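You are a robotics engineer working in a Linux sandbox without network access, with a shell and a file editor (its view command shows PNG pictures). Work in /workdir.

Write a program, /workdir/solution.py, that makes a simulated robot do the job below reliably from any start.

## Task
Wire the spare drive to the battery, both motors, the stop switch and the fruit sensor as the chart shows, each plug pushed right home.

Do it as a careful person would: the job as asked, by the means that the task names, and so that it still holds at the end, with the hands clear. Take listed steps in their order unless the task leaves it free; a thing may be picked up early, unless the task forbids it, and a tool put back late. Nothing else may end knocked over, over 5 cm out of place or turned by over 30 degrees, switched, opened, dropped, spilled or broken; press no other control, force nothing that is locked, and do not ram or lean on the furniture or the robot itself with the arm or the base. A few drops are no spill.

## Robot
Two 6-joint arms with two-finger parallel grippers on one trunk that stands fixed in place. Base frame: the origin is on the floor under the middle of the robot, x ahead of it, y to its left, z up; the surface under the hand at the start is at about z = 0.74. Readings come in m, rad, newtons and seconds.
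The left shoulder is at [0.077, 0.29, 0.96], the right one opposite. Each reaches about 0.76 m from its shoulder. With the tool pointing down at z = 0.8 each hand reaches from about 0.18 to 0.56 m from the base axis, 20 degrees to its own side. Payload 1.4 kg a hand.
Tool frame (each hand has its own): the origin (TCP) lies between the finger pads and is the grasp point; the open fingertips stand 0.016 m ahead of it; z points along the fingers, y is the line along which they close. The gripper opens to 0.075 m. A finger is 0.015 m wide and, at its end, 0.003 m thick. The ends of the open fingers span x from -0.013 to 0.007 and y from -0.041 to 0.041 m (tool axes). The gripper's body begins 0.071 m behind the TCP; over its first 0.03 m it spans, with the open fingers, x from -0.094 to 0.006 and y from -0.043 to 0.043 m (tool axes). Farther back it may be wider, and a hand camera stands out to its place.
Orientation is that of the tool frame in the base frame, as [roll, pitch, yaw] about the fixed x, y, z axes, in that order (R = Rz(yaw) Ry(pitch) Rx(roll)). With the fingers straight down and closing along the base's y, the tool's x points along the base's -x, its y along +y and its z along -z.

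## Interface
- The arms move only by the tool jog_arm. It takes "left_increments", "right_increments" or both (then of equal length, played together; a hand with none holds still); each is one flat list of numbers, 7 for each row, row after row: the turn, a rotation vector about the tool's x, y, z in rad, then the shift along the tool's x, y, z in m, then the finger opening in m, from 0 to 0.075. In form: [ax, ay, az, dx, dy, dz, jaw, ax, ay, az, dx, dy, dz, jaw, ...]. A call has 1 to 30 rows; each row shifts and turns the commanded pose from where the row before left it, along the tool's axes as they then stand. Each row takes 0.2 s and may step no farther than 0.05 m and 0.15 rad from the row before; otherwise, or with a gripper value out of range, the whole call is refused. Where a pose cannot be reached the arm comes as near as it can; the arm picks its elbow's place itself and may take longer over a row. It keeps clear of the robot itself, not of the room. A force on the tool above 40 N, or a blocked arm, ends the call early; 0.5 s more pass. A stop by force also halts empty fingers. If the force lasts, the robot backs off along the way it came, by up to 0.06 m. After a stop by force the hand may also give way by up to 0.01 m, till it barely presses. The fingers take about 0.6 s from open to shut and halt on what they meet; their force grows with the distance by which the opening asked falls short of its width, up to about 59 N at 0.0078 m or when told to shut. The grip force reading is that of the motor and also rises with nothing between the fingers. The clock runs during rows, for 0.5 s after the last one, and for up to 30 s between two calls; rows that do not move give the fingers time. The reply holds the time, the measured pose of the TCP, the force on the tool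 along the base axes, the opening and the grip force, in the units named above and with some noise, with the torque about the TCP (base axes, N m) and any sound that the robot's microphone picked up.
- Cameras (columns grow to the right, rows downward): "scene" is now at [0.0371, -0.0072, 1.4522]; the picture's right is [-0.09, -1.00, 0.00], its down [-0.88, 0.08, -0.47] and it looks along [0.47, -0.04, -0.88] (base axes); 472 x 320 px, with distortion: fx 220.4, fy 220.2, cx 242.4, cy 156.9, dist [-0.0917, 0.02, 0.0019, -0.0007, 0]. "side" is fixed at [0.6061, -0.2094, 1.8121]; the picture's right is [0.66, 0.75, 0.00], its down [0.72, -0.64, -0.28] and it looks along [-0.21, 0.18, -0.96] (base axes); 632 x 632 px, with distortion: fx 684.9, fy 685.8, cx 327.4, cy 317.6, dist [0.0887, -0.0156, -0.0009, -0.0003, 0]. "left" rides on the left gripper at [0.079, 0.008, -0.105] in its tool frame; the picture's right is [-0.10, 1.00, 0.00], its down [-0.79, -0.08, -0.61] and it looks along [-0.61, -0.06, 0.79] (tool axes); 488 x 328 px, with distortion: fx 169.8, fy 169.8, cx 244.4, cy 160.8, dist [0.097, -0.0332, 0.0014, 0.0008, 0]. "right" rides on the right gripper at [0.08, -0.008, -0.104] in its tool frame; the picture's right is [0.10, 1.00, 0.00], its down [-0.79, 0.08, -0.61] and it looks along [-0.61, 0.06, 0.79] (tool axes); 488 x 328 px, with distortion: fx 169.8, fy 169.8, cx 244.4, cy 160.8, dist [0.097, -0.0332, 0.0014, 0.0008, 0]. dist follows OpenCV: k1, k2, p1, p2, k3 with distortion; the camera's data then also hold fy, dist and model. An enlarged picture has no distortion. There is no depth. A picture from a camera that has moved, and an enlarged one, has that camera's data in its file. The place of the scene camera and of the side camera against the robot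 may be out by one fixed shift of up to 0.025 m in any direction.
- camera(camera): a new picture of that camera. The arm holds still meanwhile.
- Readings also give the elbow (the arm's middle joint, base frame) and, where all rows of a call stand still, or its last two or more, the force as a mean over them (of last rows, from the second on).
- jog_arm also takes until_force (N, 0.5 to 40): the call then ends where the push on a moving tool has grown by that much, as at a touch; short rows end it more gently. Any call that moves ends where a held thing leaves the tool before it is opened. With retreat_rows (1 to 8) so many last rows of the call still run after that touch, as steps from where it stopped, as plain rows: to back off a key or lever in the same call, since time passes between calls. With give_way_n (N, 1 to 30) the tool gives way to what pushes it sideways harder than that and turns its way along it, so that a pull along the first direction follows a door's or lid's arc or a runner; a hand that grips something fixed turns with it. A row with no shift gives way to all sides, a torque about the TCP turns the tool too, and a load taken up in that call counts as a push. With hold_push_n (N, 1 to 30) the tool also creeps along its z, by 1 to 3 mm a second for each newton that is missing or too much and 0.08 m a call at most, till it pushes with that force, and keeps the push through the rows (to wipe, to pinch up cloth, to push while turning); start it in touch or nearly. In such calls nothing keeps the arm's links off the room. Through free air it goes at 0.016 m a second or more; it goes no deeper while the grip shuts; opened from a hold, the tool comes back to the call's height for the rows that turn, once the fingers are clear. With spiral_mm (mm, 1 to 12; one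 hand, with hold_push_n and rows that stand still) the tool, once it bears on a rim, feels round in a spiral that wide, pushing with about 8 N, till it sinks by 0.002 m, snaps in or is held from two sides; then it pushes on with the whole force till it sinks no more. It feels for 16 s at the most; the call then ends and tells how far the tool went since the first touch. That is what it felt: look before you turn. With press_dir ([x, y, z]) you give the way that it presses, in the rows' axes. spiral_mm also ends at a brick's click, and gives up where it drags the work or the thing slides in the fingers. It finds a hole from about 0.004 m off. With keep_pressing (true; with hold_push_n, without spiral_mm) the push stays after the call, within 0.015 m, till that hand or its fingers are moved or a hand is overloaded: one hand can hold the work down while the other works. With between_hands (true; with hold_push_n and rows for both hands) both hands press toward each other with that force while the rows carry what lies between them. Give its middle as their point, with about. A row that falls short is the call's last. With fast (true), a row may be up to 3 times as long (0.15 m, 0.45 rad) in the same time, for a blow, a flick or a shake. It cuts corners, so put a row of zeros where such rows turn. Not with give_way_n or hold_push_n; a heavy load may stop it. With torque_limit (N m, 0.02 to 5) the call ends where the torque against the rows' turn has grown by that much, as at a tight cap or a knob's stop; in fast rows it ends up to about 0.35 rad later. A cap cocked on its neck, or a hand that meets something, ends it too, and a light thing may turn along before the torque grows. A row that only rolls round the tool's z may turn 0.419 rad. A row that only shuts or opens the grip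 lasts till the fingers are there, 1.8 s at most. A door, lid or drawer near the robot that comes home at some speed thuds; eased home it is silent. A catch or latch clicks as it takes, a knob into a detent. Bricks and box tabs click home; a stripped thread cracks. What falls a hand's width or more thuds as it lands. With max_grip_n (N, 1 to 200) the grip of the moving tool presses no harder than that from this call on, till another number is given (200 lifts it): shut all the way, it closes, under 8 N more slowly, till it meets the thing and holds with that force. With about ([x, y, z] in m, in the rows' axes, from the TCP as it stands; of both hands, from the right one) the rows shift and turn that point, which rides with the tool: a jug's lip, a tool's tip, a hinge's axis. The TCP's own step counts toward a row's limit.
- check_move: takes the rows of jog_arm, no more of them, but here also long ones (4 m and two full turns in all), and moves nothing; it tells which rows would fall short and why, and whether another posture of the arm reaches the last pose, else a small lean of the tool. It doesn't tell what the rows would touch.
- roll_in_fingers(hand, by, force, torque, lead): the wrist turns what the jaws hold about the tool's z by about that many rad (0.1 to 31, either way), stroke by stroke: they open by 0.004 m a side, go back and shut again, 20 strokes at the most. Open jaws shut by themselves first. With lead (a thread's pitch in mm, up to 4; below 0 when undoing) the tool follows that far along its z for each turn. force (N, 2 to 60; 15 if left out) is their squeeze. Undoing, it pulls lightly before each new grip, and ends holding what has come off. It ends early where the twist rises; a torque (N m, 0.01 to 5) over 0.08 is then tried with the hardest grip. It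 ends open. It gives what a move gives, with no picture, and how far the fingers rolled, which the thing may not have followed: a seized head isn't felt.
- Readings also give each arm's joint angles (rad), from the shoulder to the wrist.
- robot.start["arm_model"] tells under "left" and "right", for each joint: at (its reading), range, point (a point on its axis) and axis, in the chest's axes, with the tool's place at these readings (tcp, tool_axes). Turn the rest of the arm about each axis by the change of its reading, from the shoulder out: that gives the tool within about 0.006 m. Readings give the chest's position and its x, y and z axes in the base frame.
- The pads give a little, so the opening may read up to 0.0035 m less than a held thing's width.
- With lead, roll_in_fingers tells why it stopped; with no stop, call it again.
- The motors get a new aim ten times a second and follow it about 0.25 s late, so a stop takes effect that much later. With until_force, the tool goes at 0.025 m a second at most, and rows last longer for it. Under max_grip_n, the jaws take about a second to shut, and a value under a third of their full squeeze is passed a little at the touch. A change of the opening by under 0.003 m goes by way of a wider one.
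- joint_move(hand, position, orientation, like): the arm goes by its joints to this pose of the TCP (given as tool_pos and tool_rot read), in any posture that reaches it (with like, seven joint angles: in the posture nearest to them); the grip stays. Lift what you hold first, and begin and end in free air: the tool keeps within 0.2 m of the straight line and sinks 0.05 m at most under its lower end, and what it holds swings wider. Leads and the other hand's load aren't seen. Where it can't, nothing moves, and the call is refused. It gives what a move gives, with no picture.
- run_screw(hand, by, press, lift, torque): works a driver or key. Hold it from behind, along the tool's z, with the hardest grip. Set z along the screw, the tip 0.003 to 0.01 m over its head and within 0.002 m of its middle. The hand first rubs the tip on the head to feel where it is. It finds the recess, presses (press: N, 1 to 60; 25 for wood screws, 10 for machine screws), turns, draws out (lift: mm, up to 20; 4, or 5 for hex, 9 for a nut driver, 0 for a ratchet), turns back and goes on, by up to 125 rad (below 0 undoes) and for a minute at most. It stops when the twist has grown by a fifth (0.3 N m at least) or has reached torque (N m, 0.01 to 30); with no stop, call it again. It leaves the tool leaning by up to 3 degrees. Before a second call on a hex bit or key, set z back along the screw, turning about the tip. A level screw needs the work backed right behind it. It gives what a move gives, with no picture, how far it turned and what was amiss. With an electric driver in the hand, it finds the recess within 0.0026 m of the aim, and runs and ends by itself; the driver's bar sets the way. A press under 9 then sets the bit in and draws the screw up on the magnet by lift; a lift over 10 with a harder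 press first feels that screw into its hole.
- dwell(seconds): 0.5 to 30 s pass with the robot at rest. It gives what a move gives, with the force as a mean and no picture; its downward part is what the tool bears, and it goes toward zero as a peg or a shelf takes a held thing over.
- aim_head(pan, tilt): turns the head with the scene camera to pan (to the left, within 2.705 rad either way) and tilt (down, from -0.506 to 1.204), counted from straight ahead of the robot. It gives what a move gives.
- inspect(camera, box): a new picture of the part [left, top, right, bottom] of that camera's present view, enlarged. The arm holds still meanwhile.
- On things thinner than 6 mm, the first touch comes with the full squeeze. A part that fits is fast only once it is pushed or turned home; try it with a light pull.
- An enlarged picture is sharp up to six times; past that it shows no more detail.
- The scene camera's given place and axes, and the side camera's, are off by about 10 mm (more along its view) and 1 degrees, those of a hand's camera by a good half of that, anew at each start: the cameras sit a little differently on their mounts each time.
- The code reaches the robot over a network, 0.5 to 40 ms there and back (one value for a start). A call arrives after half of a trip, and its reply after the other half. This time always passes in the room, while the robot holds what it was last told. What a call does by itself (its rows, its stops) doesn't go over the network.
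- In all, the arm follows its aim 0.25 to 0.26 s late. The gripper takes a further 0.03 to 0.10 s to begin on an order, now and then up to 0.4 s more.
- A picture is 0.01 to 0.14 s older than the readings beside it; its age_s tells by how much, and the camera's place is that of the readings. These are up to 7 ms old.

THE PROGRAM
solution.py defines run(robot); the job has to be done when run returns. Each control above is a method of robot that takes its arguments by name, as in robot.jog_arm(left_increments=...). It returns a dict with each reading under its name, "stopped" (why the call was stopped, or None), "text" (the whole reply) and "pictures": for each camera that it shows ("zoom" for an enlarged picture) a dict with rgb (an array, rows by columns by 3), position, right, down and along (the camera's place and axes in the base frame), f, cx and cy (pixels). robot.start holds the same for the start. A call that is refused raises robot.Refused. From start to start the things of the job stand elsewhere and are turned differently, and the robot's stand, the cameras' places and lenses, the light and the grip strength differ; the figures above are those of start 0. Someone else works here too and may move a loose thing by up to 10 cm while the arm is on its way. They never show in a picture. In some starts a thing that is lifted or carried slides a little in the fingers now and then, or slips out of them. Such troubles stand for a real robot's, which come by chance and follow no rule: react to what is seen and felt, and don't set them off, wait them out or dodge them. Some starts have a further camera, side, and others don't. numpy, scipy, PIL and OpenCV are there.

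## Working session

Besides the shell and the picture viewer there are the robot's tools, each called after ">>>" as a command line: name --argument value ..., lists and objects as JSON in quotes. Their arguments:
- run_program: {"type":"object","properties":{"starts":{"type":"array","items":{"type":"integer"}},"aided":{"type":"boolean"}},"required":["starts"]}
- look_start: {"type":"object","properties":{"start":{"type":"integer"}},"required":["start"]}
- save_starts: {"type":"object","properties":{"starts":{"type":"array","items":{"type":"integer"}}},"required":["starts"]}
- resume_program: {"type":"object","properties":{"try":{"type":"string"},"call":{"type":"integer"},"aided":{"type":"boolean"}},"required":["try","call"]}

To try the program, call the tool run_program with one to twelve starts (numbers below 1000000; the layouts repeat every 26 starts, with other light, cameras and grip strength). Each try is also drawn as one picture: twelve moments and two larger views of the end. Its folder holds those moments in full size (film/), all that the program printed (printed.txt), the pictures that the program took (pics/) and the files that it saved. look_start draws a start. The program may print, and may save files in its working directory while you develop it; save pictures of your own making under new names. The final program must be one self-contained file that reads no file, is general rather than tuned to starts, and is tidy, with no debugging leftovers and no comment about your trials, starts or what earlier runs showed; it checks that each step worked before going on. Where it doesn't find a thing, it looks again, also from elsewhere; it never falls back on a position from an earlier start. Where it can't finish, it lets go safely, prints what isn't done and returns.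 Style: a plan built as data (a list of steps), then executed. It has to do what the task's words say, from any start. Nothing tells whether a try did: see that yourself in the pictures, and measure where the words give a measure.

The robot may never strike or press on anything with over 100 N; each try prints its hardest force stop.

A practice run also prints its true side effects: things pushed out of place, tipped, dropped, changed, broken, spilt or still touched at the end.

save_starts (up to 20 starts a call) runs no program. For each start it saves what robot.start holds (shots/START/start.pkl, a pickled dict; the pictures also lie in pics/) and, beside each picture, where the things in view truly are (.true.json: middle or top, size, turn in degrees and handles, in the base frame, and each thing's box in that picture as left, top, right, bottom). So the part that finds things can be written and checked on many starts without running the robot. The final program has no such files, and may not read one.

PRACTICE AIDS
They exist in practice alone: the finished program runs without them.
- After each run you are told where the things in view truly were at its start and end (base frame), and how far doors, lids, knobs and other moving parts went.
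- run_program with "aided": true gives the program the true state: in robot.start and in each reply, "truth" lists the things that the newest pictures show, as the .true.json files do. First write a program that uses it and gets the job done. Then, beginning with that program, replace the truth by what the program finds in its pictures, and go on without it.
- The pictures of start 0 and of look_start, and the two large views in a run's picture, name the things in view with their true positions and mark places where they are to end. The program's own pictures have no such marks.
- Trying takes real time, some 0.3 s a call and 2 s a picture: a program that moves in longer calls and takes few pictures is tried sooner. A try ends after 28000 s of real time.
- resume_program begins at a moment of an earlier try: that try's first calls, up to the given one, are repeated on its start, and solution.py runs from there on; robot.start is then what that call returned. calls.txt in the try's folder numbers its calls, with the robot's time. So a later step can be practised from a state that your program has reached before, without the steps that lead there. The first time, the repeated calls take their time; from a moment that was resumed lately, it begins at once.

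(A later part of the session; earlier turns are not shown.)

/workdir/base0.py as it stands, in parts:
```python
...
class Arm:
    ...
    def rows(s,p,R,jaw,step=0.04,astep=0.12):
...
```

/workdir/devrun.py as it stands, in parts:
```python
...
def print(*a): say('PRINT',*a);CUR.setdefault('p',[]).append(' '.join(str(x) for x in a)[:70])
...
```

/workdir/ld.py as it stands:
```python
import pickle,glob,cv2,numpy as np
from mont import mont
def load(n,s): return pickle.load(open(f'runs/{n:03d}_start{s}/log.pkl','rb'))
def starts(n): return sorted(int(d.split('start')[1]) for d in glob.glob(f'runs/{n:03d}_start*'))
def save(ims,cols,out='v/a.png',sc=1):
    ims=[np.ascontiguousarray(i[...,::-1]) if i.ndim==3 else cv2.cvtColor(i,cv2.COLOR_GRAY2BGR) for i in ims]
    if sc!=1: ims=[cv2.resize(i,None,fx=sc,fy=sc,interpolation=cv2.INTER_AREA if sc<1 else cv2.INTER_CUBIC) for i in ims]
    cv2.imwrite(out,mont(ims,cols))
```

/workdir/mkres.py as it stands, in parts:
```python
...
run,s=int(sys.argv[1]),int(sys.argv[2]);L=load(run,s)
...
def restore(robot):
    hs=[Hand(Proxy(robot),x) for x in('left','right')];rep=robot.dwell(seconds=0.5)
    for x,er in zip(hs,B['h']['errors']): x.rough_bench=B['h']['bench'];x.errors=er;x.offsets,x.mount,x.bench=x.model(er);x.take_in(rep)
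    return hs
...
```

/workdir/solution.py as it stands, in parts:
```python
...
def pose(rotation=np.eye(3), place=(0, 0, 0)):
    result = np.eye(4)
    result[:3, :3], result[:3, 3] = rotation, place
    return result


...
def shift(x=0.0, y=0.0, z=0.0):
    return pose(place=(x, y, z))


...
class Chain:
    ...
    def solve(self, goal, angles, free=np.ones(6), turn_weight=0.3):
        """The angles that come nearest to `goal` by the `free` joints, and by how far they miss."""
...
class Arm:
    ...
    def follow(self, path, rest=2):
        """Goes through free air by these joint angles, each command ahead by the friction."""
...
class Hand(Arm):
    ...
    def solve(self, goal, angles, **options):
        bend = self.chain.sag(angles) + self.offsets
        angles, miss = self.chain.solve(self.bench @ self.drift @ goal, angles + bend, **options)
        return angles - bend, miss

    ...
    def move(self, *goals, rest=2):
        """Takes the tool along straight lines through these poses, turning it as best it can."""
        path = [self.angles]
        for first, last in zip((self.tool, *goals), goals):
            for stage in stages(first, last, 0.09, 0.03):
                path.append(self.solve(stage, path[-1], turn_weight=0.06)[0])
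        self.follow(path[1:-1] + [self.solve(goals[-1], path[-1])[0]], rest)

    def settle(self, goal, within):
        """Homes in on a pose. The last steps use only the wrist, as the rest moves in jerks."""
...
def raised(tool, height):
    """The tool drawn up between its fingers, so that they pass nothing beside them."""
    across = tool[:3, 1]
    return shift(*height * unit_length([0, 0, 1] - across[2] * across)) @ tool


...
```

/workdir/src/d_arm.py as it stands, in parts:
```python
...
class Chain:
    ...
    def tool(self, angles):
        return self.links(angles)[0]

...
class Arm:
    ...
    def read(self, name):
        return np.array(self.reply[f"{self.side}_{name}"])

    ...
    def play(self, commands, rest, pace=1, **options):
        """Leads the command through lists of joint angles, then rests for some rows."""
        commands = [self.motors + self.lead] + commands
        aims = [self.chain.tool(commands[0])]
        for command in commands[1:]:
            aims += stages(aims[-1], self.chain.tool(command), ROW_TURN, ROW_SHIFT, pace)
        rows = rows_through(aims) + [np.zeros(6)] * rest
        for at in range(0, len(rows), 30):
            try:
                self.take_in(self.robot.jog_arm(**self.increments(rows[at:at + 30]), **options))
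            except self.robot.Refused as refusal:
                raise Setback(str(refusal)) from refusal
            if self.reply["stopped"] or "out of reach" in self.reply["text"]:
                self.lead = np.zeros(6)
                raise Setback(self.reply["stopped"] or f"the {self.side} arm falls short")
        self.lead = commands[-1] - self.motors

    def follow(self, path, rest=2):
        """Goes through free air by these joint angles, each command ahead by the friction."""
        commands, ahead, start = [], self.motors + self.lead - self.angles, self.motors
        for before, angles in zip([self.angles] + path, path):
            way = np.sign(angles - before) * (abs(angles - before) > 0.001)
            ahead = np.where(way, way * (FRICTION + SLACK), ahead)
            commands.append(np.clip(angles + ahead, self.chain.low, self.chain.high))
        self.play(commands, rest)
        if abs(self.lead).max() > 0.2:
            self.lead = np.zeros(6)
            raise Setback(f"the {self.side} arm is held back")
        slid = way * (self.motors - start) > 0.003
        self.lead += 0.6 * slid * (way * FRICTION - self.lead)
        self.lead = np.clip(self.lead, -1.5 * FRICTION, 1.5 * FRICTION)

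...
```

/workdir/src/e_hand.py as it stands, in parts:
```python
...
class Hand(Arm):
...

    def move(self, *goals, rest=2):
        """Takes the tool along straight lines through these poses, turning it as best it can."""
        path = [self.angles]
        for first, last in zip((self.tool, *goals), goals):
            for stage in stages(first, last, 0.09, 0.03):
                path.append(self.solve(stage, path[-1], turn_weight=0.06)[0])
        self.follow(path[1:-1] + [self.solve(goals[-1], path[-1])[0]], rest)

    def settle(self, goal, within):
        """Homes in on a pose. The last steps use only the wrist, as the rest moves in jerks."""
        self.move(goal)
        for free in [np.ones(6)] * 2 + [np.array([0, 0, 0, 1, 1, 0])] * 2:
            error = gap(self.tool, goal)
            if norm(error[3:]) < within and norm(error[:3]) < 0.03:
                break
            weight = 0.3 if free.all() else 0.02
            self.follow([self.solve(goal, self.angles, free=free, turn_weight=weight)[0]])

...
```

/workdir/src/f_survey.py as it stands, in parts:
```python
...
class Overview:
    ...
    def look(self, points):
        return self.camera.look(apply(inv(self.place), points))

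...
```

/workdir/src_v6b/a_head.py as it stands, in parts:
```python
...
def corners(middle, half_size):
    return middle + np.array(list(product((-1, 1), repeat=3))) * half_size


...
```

```bash
cd /workdir && grep -l "passed its limit" runs/03[2-6]_*/log.txt | while read f; do echo == $f; grep -B5 "TEXT.*passed its limit" $f | cut -c1-170; done; sed -n 236,246p runs/036_start4177/calls.txt | cut -c1-220
```

```text
== runs/034_start3122/log.txt
183 survey t=685 cpu=44 [1.4, -0.1, 0.6, 0.3, 0.3, 0.4, 0.0, -0.3, -0.3]  1 
184 MOVE call 594 lay_down right green [ -12   -2   48 -161 -179    8] cov [-22 -20 -18 -16 -14] grasp 2.5 -> None [ -90 -110 -380] None
185    plug [   0.5   -1.    50.6 -159.9 -175.2    6.1] tool z 88.7
186    plug [   0.6   -0.5   50.7 -159.8 -175.5    7.8] tool z 53.0
187    plug [   0.6    0.2   50.7 -160.5 -176.4    9.2] tool z 41.7
188    TEXT stopped in row 1 (right hand): the force on the tool passed its limit at 40 N (the readings are from after the stop); the commanded pose is now the measured o
== runs/034_start3129/log.txt
90 survey t=365 cpu=27 [0.0, -0.6, 0.0, -0.5]  6 
91 MOVE call 332 lay_down right green [  10  -11  -96 -138 -150    8] cov [] grasp 3.7 -> None [ -90 -140 -520] [  0 -96 -80  10]
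92    plug [   1.9   -3.7  -95.1 -136.8 -151.8    7.2] tool z 85.6
93    plug [   0.3   -0.8  -95.  -137.5 -151.6    8.4] tool z 51.4
94    plug [   0.    -0.4  -95.1 -138.  -150.8    9. ] tool z 37.8
95    TEXT stopped in row 3 (right hand): the force on the tool passed its limit at 40 N (the readings are from after the stop); the commanded pose is now the measured on
== runs/036_start4171/log.txt
98 survey t=403 cpu=29 [0.1, 0.4, 0.3, 1.1, -0.5]  5 
99 MOVE call 344 lay_down right yellow [  -9   -4  -70 -139 -347    8] cov [] grasp 4.9 -> None [ -75 -150 -240] None
100    plug [  -0.3   -0.8  -67.4 -138.8 -349.4    6.6] tool z 102.3
101    plug [  -0.4   -0.4  -67.5 -139.  -348.5    7.6] tool z 54.0
102    plug [   0.    -0.3  -67.6 -139.1 -348.     8.1] tool z 39.1
103    TEXT stopped in row 3 (right hand): the force on the tool passed its limit at 40 N (the readings are from after the stop); the commanded pose is now the measured o
== runs/036_start4177/log.txt
57 survey t=254 cpu=19 [-0.2, -0.1, -0.8]  7 
58 MOVE call 235 insert left blue [  -7   -7   61 -131  385    8] cov [14] grasp 3.9 -> X motor [  90 -100  260] None
59    plug [   2.2   -0.3   62.1 -132.7  387.9    6.6] tool z 88.4
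60    plug [   1.2   -0.2   62.1 -132.7  386.1    8.3] tool z 52.4
61    plug [   1.    -0.1   62.1 -132.8  386.1    8.7] tool z 40.1
62    TEXT stopped in row 3 (left hand): the force on the tool passed its limit at 40 N (the readings are from after the stop); the commanded pose is now the measured one
--
66 survey t=276 cpu=20 [-0.2, -0.1, -0.7] {'X motor'} 7 
67 MOVE call 256 insert left blue [  -6   -7   60 -131  384    8] cov [14] grasp 4.7 -> X motor [  90 -100  260] None
68    plug [  10.     3.5   64.3 -133.6  389.3    5.9] tool z 87.7
69    plug [   1.2   -0.2   61.8 -133.   386.5    8.4] tool z 51.0
70    plug [   1.3    0.1   62.  -133.8  386.6    8.6] tool z 38.5
71    TEXT stopped in row 3 (left hand): the force on the tool passed its limit at 40 N (the readings are from after the stop); the commanded pose is now the measured one
236 261.3 s jog_arm
237 262.0 s jog_arm
238 262.0 s inspect
239 263.4 s jog_arm
240 263.5 s inspect
241 264.7 s jog_arm
242 264.7 s inspect
243 266.0 s jog_arm
244 267.1 s jog_arm
245 268.4 s jog_arm
246 275.0 s jog_arm
```

```bash
cd /workdir && cat mkres.py; cat mkfinal.py; ls src; cat runs/036_start4177/printed.txt; python - <<'E'
import glob,re,collections
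c=collections.Counter();s=collections.Counter();e=collections.Counter()
for f in glob.glob('runs/03[46]_*/log.txt'):
    L=open(f).read().split('\n')
    for i,l in enumerate(L):
        m=re.search(r'grasp ([\d.]+)',l)
        if ' MOVE ' in l and m:
            g=m.group(1);c[g]+=1
            t=' '.join(L[i+1:i+8])
            if 'passed its limit' in t: s[g]+=1
            if 'did not shut' in t: e[g]+=1
for g in sorted(c,key=float): print(g,c[g],s[g],e[g])
E
```

```text
# usage: mkres.py run start body.py : builds solution.py that restores the hands' state from a log
import sys,base64,zlib
from dev import *
run,s=int(sys.argv[1]),int(sys.argv[2]);L=load(run,s)
st=[e for e in L if e['k']=='start'][0]['start'];h=[e for e in L if e['k']=='hands'][0]
pics=pickle.load(open('shots/%d/start.pkl'%(s%26),'rb'))['pictures']
blob=base64.b64encode(zlib.compress(pickle.dumps(dict(st=st,h=h,pics={k:{a:(np.zeros_like(b) if a=='rgb' else b) for a,b in v.items()} for k,v in pics.items()})))).decode()
src=''.join(open(f).read() for f in sorted(glob.glob('src/[a-h]_*.py')))
open('solution.py','w').write(src+'''
import pickle,base64,zlib
np.set_printoptions(precision=3, suppress=True, linewidth=170)
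B=pickle.loads(zlib.decompress(base64.b64decode(%r)))
class Proxy:
    def __init__(s,r): s.r=r;s.start=dict(B['st'],pictures=B['pics'])
    def __getattr__(s,n): return getattr(s.r,n)
def restore(robot):
    hs=[Hand(Proxy(robot),x) for x in('left','right')];rep=robot.dwell(seconds=0.5)
    for x,er in zip(hs,B['h']['errors']): x.rough_bench=B['h']['bench'];x.errors=er;x.offsets,x.mount,x.bench=x.model(er);x.take_in(rep)
    return hs
def snap(robot,n): cv2.imwrite('s%%s.png'%%n,robot.camera(camera='scene')['pictures']['scene']['rgb'][...,::-1])
'''%blob+open(sys.argv[3]).read())
import glob,re,ast,collections
parts=[open(f).read().strip('\n') for f in sorted(glob.glob('src/[a-h]_*.py'))]
s='\n\n\n'.join(parts)+'\n'
s=re.sub(r'\n{4,}','\n\n\n',s)
s=re.sub(r'\n{3,}(    +\S)',r'\n\n\1',s)
s=re.sub(r'(\n# -{20,}[^\n]*\n)\n+(def|class)',r'\1\n\2',s)
open('solution.py','w').write(s)
tree=ast.parse(s)
names=collections.Counter(re.findall(r'[A-Za-z_]\w*',re.sub(r'""".*?"""|#[^\n]*','',s,flags=re.S)))
defs=set()
for n in ast.walk(tree):
    if isinstance(n,(ast.FunctionDef,ast.ClassDef)): defs.add(n.name)
    if isinstance(n,ast.Name) and isinstance(n.ctx,ast.Store): defs.add(n.id)
    if isinstance(n,ast.Attribute) and isinstance(n.ctx,ast.Store): defs.add(n.attr)
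    if isinstance(n,ast.alias): defs.add(n.asname or n.name)
print('once:',[d for d in defs if names[d]<2])
for f in ast.walk(tree):
    if isinstance(f,ast.FunctionDef):
        ld={n.id for n in ast.walk(f) if isinstance(n,ast.Name) and isinstance(n.ctx,ast.Load)}
        st={n.id for n in ast.walk(f) if isinstance(n,ast.Name) and isinstance(n.ctx,ast.Store)}|{a.arg for a in f.args.args}
        if st-ld-{'_','self'}: print('unused in',f.name,st-ld-{'_','self'})
print('long:',[(i+1,len(l)) for i,l in enumerate(s.split('\n')) if len(l)>100 or l!=l.rstrip()],'lines',s.count('\n'))
a_head.py
b_view.py
c_row.py
c_splug.py
d_arm.py
e_hand.py
f_survey.py
g_plan.py
h_work.py
moves RRBBBbBggYyYWWGG cpu 51 calls 709 ['blue lead: stopped in row 3 (left hand): the force on', 'blue lead: stopped in row 3 (left hand): the force on', 'All ten plugs are home.']
0.0 194 0 0
0.8 25 0 0
1.2 5 0 1
1.5 37 0 0
1.9 2 0 0
2.2 2 0 0
2.5 4 1 0
2.7 6 0 0
3.0 3 0 0
3.7 3 1 0
3.9 7 1 1
4.0 4 0 0
4.7 1 1 0
4.9 3 1 0
5.7 1 0 0
6.0 1 0 0
6.1 2 0 1
6.4 1 0 0
6.6 1 0 0
7.2 1 0 0
7.7 1 0 0
11.5 1 0 0
17.7 1 0 0
```

```bash
cd /workdir && python - <<'E'
from dev import *
L=pickle.load(open('runs/036_start4177/log.pkl','rb'))
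P=[e for e in L if e['k']=='plays'][0]['plays']
p=[p for p in P if p[1]==242][0]
print(p[3],p[4],p[5])
open('x3.py','w').write('''
def run(robot):
    hs=restore(robot);h=hs[0]
    h.lead=np.array(%r);h.jaw=0.036
    try: h.play([np.array(c) for c in %r],rest=2,pace=PACE)
    except Setback as s: print('SETBACK',s)
    print(h.reply['text'][:600])
    print(h.tool[:3,3],h.read('ft_force'))
    v=h.look(corners(h.tool[:3,3],[.03,.03,.02]));cv2.imwrite('w.png',v.rgb[...,::-1].astype(np.uint8))
PACE=3
'''%(p[4].tolist(),p[5].tolist()))
E
python mkres.py 36 4177 x3.py
```

```text
[-0.3566  0.4189  2.4822 -0.4288  2.1294  1.2432] [ 0.0062  0.0184 -0.0138 -0.012   0.0092  0.0121] [[-0.3425  0.5101  2.4414 -0.4759  2.1382  1.2663]]
```

>>> resume_program --try "036_start4177" --call 242

```text
start 4177: the program ran to its end; ended at 267 s after 3 calls; force stops 0; side effects: none; picture: runs/037_start4177/film.png
truly, at the start (base frame, m): red lead middle [0.352, 0.196, 0.744]; red plug middle [0.312, 0.424, 0.748], turned -166.0 degrees; red plug middle [0.413, -0.029, 0.748], turned -54.0 degrees; blue lead middle [0.499, -0.137, 0.743]; blue plug middle [0.491, 0.095, 0.748], turned 45.0 degrees; blue plug middle [0.508, -0.37, 0.748], turned 126.0 degrees; yellow lead middle [0.467, -0.032, 0.743]; yellow plug middle [0.47, 0.201, 0.748], turned 109.0 degrees; yellow plug middle [0.463, -0.265, 0.748], turned 146.0 degrees; white lead middle [0.378, -0.028, 0.743]; white plug middle [0.382, 0.205, 0.748], turned 71.0 degrees; white plug middle [0.386, -0.261, 0.748], turned 93.0 degrees; green lead middle [0.368, 0.226, 0.744]; green plug middle [0.418, 0.452, 0.748], turned -148.0 degrees; green plug middle [0.324, -0.001, 0.748], turned 59.0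 degrees
truly, at the end (base frame, m): red lead middle [0.406, 0.309, 0.762]; red plug middle [0.519, 0.201, 0.78], turned -144.0 degrees; red plug middle [0.519, 0.42, 0.781], turned 91.0 degrees; blue lead middle [0.383, 0.276, 0.753]; blue plug middle [0.519, 0.151, 0.78], turned 113.0 degrees; blue plug middle [0.403, 0.484, 0.748], turned 152.0 degrees; yellow lead middle [0.466, -0.032, 0.743]; yellow plug middle [0.47, 0.201, 0.748], turned 120.0 degrees; yellow plug middle [0.463, -0.265, 0.748], turned -33.0 degrees; white lead middle [0.378, -0.028, 0.743]; white plug middle [0.388, 0.204, 0.748], turned 60.0 degrees; white plug middle [0.386, -0.261, 0.748], turned 92.0 degrees; green lead middle [0.406, 0.226, 0.743]; green plug middle [0.418, 0.454, 0.748], turned -21.0 degrees; green plug middle [0.345, 0.007, 0.748], turned -69.0 degrees
time_s: 267.2
left_tool_pos: [0.402, 0.4807, 0.7686]
left_tool_rot: [-2.552, 0.637, -1.148]
left_ft_force: [-4.3, -1.2, 3.9]
left_mean force: [-3.28, -1.02, 3.38]
left_moment: [-0.06, 0.11, -0.04]
left_grip_width: 0.036
left_grip_force: 0.3
left_joint angles: [-0.347, 0.485, 0.0, 2.464, -0.466, 2.136, 1.25]
left_elbow: [0.1949, 0.3489, 1.1931]
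right_tool_pos: [0.1469, -0.5533, 0.9984]
right_tool_rot: [3.126, -0.028, 2.821]
right_ft_force: [0.0, 0.4, 0.1]
right_mean force: [-0.11, 0.41, 0.1]
right_moment: [-0.03, -0.03, 0.0]
right_grip_width: 0.0751
right_grip_force: 0.0
right_joint angles: [-1
[-0.135  0.377  0.026] [-4.3 -1.2  3.9]
```

```bash
cd /workdir && sed -i 's/^PACE=3/PACE=1/' x3.py && python mkres.py 36 4177 x3.py
```

```text
(no output)
```

>>> resume_program --try "036_start4177" --call 242

```text
start 4177: the program ran to its end; ended at 267 s after 3 calls; force stops 0; side effects: none; picture: runs/038_start4177/film.png
truly, at the start (base frame, m): red lead middle [0.352, 0.196, 0.744]; red plug middle [0.312, 0.424, 0.748], turned -166.0 degrees; red plug middle [0.413, -0.029, 0.748], turned -54.0 degrees; blue lead middle [0.499, -0.137, 0.743]; blue plug middle [0.491, 0.095, 0.748], turned 45.0 degrees; blue plug middle [0.508, -0.37, 0.748], turned 126.0 degrees; yellow lead middle [0.467, -0.032, 0.743]; yellow plug middle [0.47, 0.201, 0.748], turned 109.0 degrees; yellow plug middle [0.463, -0.265, 0.748], turned 146.0 degrees; white lead middle [0.378, -0.028, 0.743]; white plug middle [0.382, 0.205, 0.748], turned 71.0 degrees; white plug middle [0.386, -0.261, 0.748], turned 93.0 degrees; green lead middle [0.368, 0.226, 0.744]; green plug middle [0.418, 0.452, 0.748], turned -148.0 degrees; green plug middle [0.324, -0.001, 0.748], turned 59.0 degrees
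truly, at the end (base frame, m): red lead middle [0.406, 0.309, 0.762]; red plug middle [0.519, 0.201, 0.78], turned -144.0 degrees; red plug middle [0.519, 0.42, 0.781], turned 91.0 degrees; blue lead middle [0.383, 0.276, 0.753]; blue plug middle [0.519, 0.151, 0.78], turned 113.0 degrees; blue plug middle [0.403, 0.484, 0.748], turned 152.0 degrees; yellow lead middle [0.466, -0.032, 0.743]; yellow plug middle [0.47, 0.201, 0.748], turned 120.0 degrees; yellow plug middle [0.463, -0.265, 0.748], turned -33.0 degrees; white lead middle [0.378, -0.028, 0.743]; white plug middle [0.388, 0.204, 0.748], turned 60.0 degrees; white plug middle [0.386, -0.261, 0.748], turned 92.0 degrees; green lead middle [0.406, 0.226, 0.743]; green plug middle [0.418, 0.454, 0.748], turned -21.0 degrees; green plug middle [0.345, 0.007, 0.748], turned -69.0 degrees
time_s: 266.8
left_tool_pos: [0.4014, 0.4803, 0.7686]
left_tool_rot: [-2.555, 0.639, -1.147]
left_ft_force: [-4.3, -1.6, 4.9]
left_mean force: [-3.68, -1.34, 3.76]
left_moment: [-0.08, 0.1, -0.03]
left_grip_width: 0.036
left_grip_force: 0.5
left_joint angles: [-0.344, 0.485, 0.0, 2.463, -0.461, 2.14, 1.253]
left_elbow: [0.1949, 0.3479, 1.194]
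right_tool_pos: [0.1471, -0.5536, 0.9985]
right_tool_rot: [3.126, -0.028, 2.82]
right_ft_force: [-0.4, 0.2, 0.1]
right_mean force: [-0.25, 0.1, 0.09]
right_moment: [-0.01, -0.01, -0.01]
right_grip_width: 0.0751
right_grip_force: 0.0
right_joint angles: [-
[-0.135  0.377  0.026] [-4.3 -1.6  4.9]
```

View /workdir/runs/037_start4177/w.png

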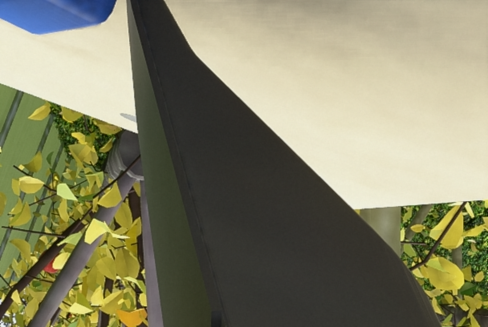

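```bash
cd /workdir && python mkres.py 36 4177 x3.py && sed -i 's/rep=robot.dwell(seconds=0.5)/rep=robot.start/' solution.py && sed -i "s/    print(h.reply\['text'\]\[:600\])//" solution.py && tail -12 solution.py | cut -c1-200
```

```text
    return hs
def snap(robot,n): cv2.imwrite('s%s.png'%n,robot.camera(camera='scene')['pictures']['scene']['rgb'][...,::-1])

def run(robot):
    hs=restore(robot);h=hs[0]
    h.lead=np.array([0.006178042633740841, 0.01838133610637013, -0.013801589688096387, -0.011975574428495096, 0.00919908826459137, 0.0120787519525479]);h.jaw=0.036
    try: h.play([np.array(c) for c in [[-0.3425368556551288, 0.5100846944234992, 2.441434772442507, -0.4759133137463407, 2.1382497393114503, 1.2663122983249528]]],rest=2,pace=PACE)
    except Setback as s: print('SETBACK',s)

    print(h.tool[:3,3],h.read('ft_force'))
    v=h.look(corners(h.tool[:3,3],[.03,.03,.02]));cv2.imwrite('w.png',v.rgb[...,::-1].astype(np.uint8))
PACE=1
```

>>> resume_program --try "036_start4177" --call 242

```text
start 4177: the program ran to its end; ended at 266 s after 2 calls; force stops 1, the hardest at 40 N; side effects: none; picture: runs/039_start4177/film.png
truly, at the start (base frame, m): red lead middle [0.352, 0.196, 0.744]; red plug middle [0.312, 0.424, 0.748], turned -166.0 degrees; red plug middle [0.413, -0.029, 0.748], turned -54.0 degrees; blue lead middle [0.499, -0.137, 0.743]; blue plug middle [0.491, 0.095, 0.748], turned 45.0 degrees; blue plug middle [0.508, -0.37, 0.748], turned 126.0 degrees; yellow lead middle [0.467, -0.032, 0.743]; yellow plug middle [0.47, 0.201, 0.748], turned 109.0 degrees; yellow plug middle [0.463, -0.265, 0.748], turned 146.0 degrees; white lead middle [0.378, -0.028, 0.743]; white plug middle [0.382, 0.205, 0.748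], turned 71.0 degrees; white plug middle [0.386, -0.261, 0.748], turned 93.0 degrees; green lead middle [0.368, 0.226, 0.744]; green plug middle [0.418, 0.452, 0.748], turned -148.0 degrees; green plug middle [0.324, -0.001, 0.748], turned 59.0 degrees
truly, at the end (base frame, m): red lead middle [0.406, 0.309, 0.762]; red plug middle [0.519, 0.201, 0.78], turned -144.0 degrees; red plug middle [0.519, 0.42, 0.781], turned 91.0 degrees; blue lead middle [0.383, 0.276, 0.753]; blue plug middle [0.519, 0.151, 0.78], turned 113.0 degrees; blue plug middle [0.403, 0.484, 0.748], turned 152.0 degrees; yellow lead middle [0.466, -0.032, 0.743]; yellow plug middle [0.47, 0.201, 0.748], turned 120.0 degrees; yellow plug middle [0.463, -0.265, 0.748], turned -33.0 degrees; white lead middle [0.378, -0.028, 0.743]; white plug middle [0.388, 0.204, 0.748], turned 60.0 degrees; white plug middle [0.386, -0.261, 0.748], turned 92.0 degrees; green lead middle [0.406, 0.226, 0.743]; green plug middle [0.418, 0.454, 0.748], turned -21.0 degrees; green plug middle [0.345, 0.007, 0.748], turned -69.0 degrees
SETBACK stopped in row 3 (left hand): the force on the tool passed its limit at 40 N (the readings are from after the stop); the commanded pose is now the measured one
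[-0.135  0.376  0.026] [-1.3 -1.   1.9]
```

```bash
cd /workdir && cat > x4.py <<'E'
def run(robot):
    hs=restore(robot);h=hs[0]
    h.lead=np.array([0.00618,0.01838,-0.0138,-0.01198,0.0092,0.01208]);h.jaw=0.036
    top=h.tool;out=[]
    goal=raised(top,-0.016)
    for i,pace in enumerate([3,1,4,1,3,1,4,1,3,1,4,1,3,1,4,1,3,1,4,1,3,1,4,1]):
        r='ok'
        try:
            path=[h.solve(shift(z=-0.001*(i//8))@goal,h.angles)[0]]
            f=h.play
            h.play=lambda c,rest,f=f:f(c,rest,pace=pace)
            try: h.follow(path)
            finally: del h.play
        except Setback as s: r='STOP'
        out.append('%d %s z%.1f F%.1f'%(pace,r,h.tool[2,3]*1e3,h.read('ft_force')[2]))
        h.move(raised(top,0.014));h.settle(top,0.002)
    print('; '.join(out))
E
python mkres.py 36 4177 x4.py && sed -i 's/rep=robot.dwell(seconds=0.5)/rep=robot.start/' solution.py
```

```text
(no output)
```

>>> resume_program --try "036_start4177" --call 242

```text
start 4177: the program ran to its end; ended at 378 s after 96 calls; force stops 3, the hardest at 40 N; side effects: none; picture: runs/040_start4177/film.png
truly, at the start (base frame, m): red lead middle [0.352, 0.196, 0.744]; red plug middle [0.312, 0.424, 0.748], turned -166.0 degrees; red plug middle [0.413, -0.029, 0.748], turned -54.0 degrees; blue lead middle [0.499, -0.137, 0.743]; blue plug middle [0.491, 0.095, 0.748], turned 45.0 degrees; blue plug middle [0.508, -0.37, 0.748], turned 126.0 degrees; yellow lead middle [0.467, -0.032, 0.743]; yellow plug middle [0.47, 0.201, 0.748], turned 109.0 degrees; yellow plug middle [0.463, -0.265, 0.748], turned 146.0 degrees; white lead middle [0.378, -0.028, 0.743]; white plug middle [0.382, 0.205, 0.748], turned 71.0 degrees; white plug middle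 [0.386, -0.261, 0.748], turned 93.0 degrees; green lead middle [0.368, 0.226, 0.744]; green plug middle [0.418, 0.452, 0.748], turned -148.0 degrees; green plug middle [0.324, -0.001, 0.748], turned 59.0 degrees
truly, at the end (base frame, m): red lead middle [0.406, 0.309, 0.762]; red plug middle [0.519, 0.201, 0.78], turned -144.0 degrees; red plug middle [0.519, 0.42, 0.781], turned 91.0 degrees; blue lead middle [0.384, 0.276, 0.753]; blue plug middle [0.519, 0.151, 0.78], turned 110.0 degrees; blue plug middle [0.404, 0.484, 0.748], turned 153.0 degrees; yellow lead middle [0.466, -0.032, 0.743]; yellow plug middle [0.47, 0.201, 0.748], turned 120.0 degrees; yellow plug middle [0.463, -0.265, 0.748], turned -33.0 degrees; white lead middle [0.378, -0.028, 0.743]; white plug middle [0.388, 0.204, 0.748], turned 47.0 degrees; white plug middle [0.386, -0.261, 0.748], turned 92.0 degrees; green lead middle [0.406, 0.226, 0.743]; green plug middle [0.418, 0.454, 0.748], turned -21.0 degrees; green plug middle [0.345, 0.007, 0.748], turned -69.0 degrees
3 ok z26.7 F2.0; 1 STOP z26.4 F2.4; 4 ok z26.5 F3.6; 1 ok z26.3 F3.5; 3 ok z26.2 F5.0; 1 STOP z26.3 F4.1; 4 ok z25.8 F10.3; 1 ok z26.1 F4.9; 3 ok z26.2 F6.6; 1 ok z26.1 F6.7; 4 ok z26.0 F8.4; 1 ok z26.1 F6.6; 3 ok z26.1 F8.0; 1 ok z26.1 F6.4; 4 ok z26.1 F6.0; 1 ok z26.1 F7.5; 3 ok z26.0 F8.8; 1 STOP z26.4 F4.4; 4 ok z26.0 F7.6; 1 ok z25.8 F8.1; 3 ok z26.1 F8.0; 1 ok z26.1 F7.1; 4 ok z25.9 F9.7; 1 ok z25.9 F8.8
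```

```bash
cd /workdir && cp -r src src_v7 && python - <<'E'
import re
def sub(f,a,b):
    s=open(f).read();assert s.count(a)==1,(f,a,s.count(a));open(f,'w').write(s.replace(a,b))
sub('src/d_arm.py','def follow(self, path, rest=2):','def follow(self, path, rest=2, pace=1):')
sub('src/d_arm.py','        self.play(commands, rest)\n','        self.play(commands, rest, pace)\n')
sub('src/d_arm.py','''"""Leads the command through lists of joint angles, then rests for some rows."""''','''"""Leads the command through lists of joint angles, `pace` rows or more to each; rests."""''')
sub('src/e_hand.py','def move(self, *goals, rest=2):','def move(self, *goals, **timing):')
sub('src/e_hand.py','[self.solve(goals[-1], path[-1])[0]], rest)','[self.solve(goals[-1], path[-1])[0]], **timing)')
sub('src/e_hand.py','''"""Homes in on a pose. The last steps use only the wrist, as the rest moves in jerks."""
        self.move(goal)''','''"""Eases into a pose. The last steps use only the wrist, as the rest moves in jerks."""
        self.move(goal, pace=3)''')
E
python mkfinal.py && cp solution.py final_v3.py && diff final_v2.py final_v3.py
```

```text
once: []
long: [] lines 1752
613c613
<         """Leads the command through lists of joint angles, then rests for some rows."""
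---
>         """Leads the command through lists of joint angles, `pace` rows or more to each; rests."""
629c629
<     def follow(self, path, rest=2):
---
>     def follow(self, path, rest=2, pace=1):
636c636
<         self.play(commands, rest)
---
>         self.play(commands, rest, pace)
856c856
<     def move(self, *goals, rest=2):
---
>     def move(self, *goals, **timing):
862c862
<         self.follow(path[1:-1] + [self.solve(goals[-1], path[-1])[0]], rest)
---
>         self.follow(path[1:-1] + [self.solve(goals[-1], path[-1])[0]], **timing)
865,866c865,866
<         """Homes in on a pose. The last steps use only the wrist, as the rest moves in jerks."""
<         self.move(goal)
---
>         """Eases into a pose. The last steps use only the wrist, as the rest moves in jerks."""
>         self.move(goal, pace=3)
```

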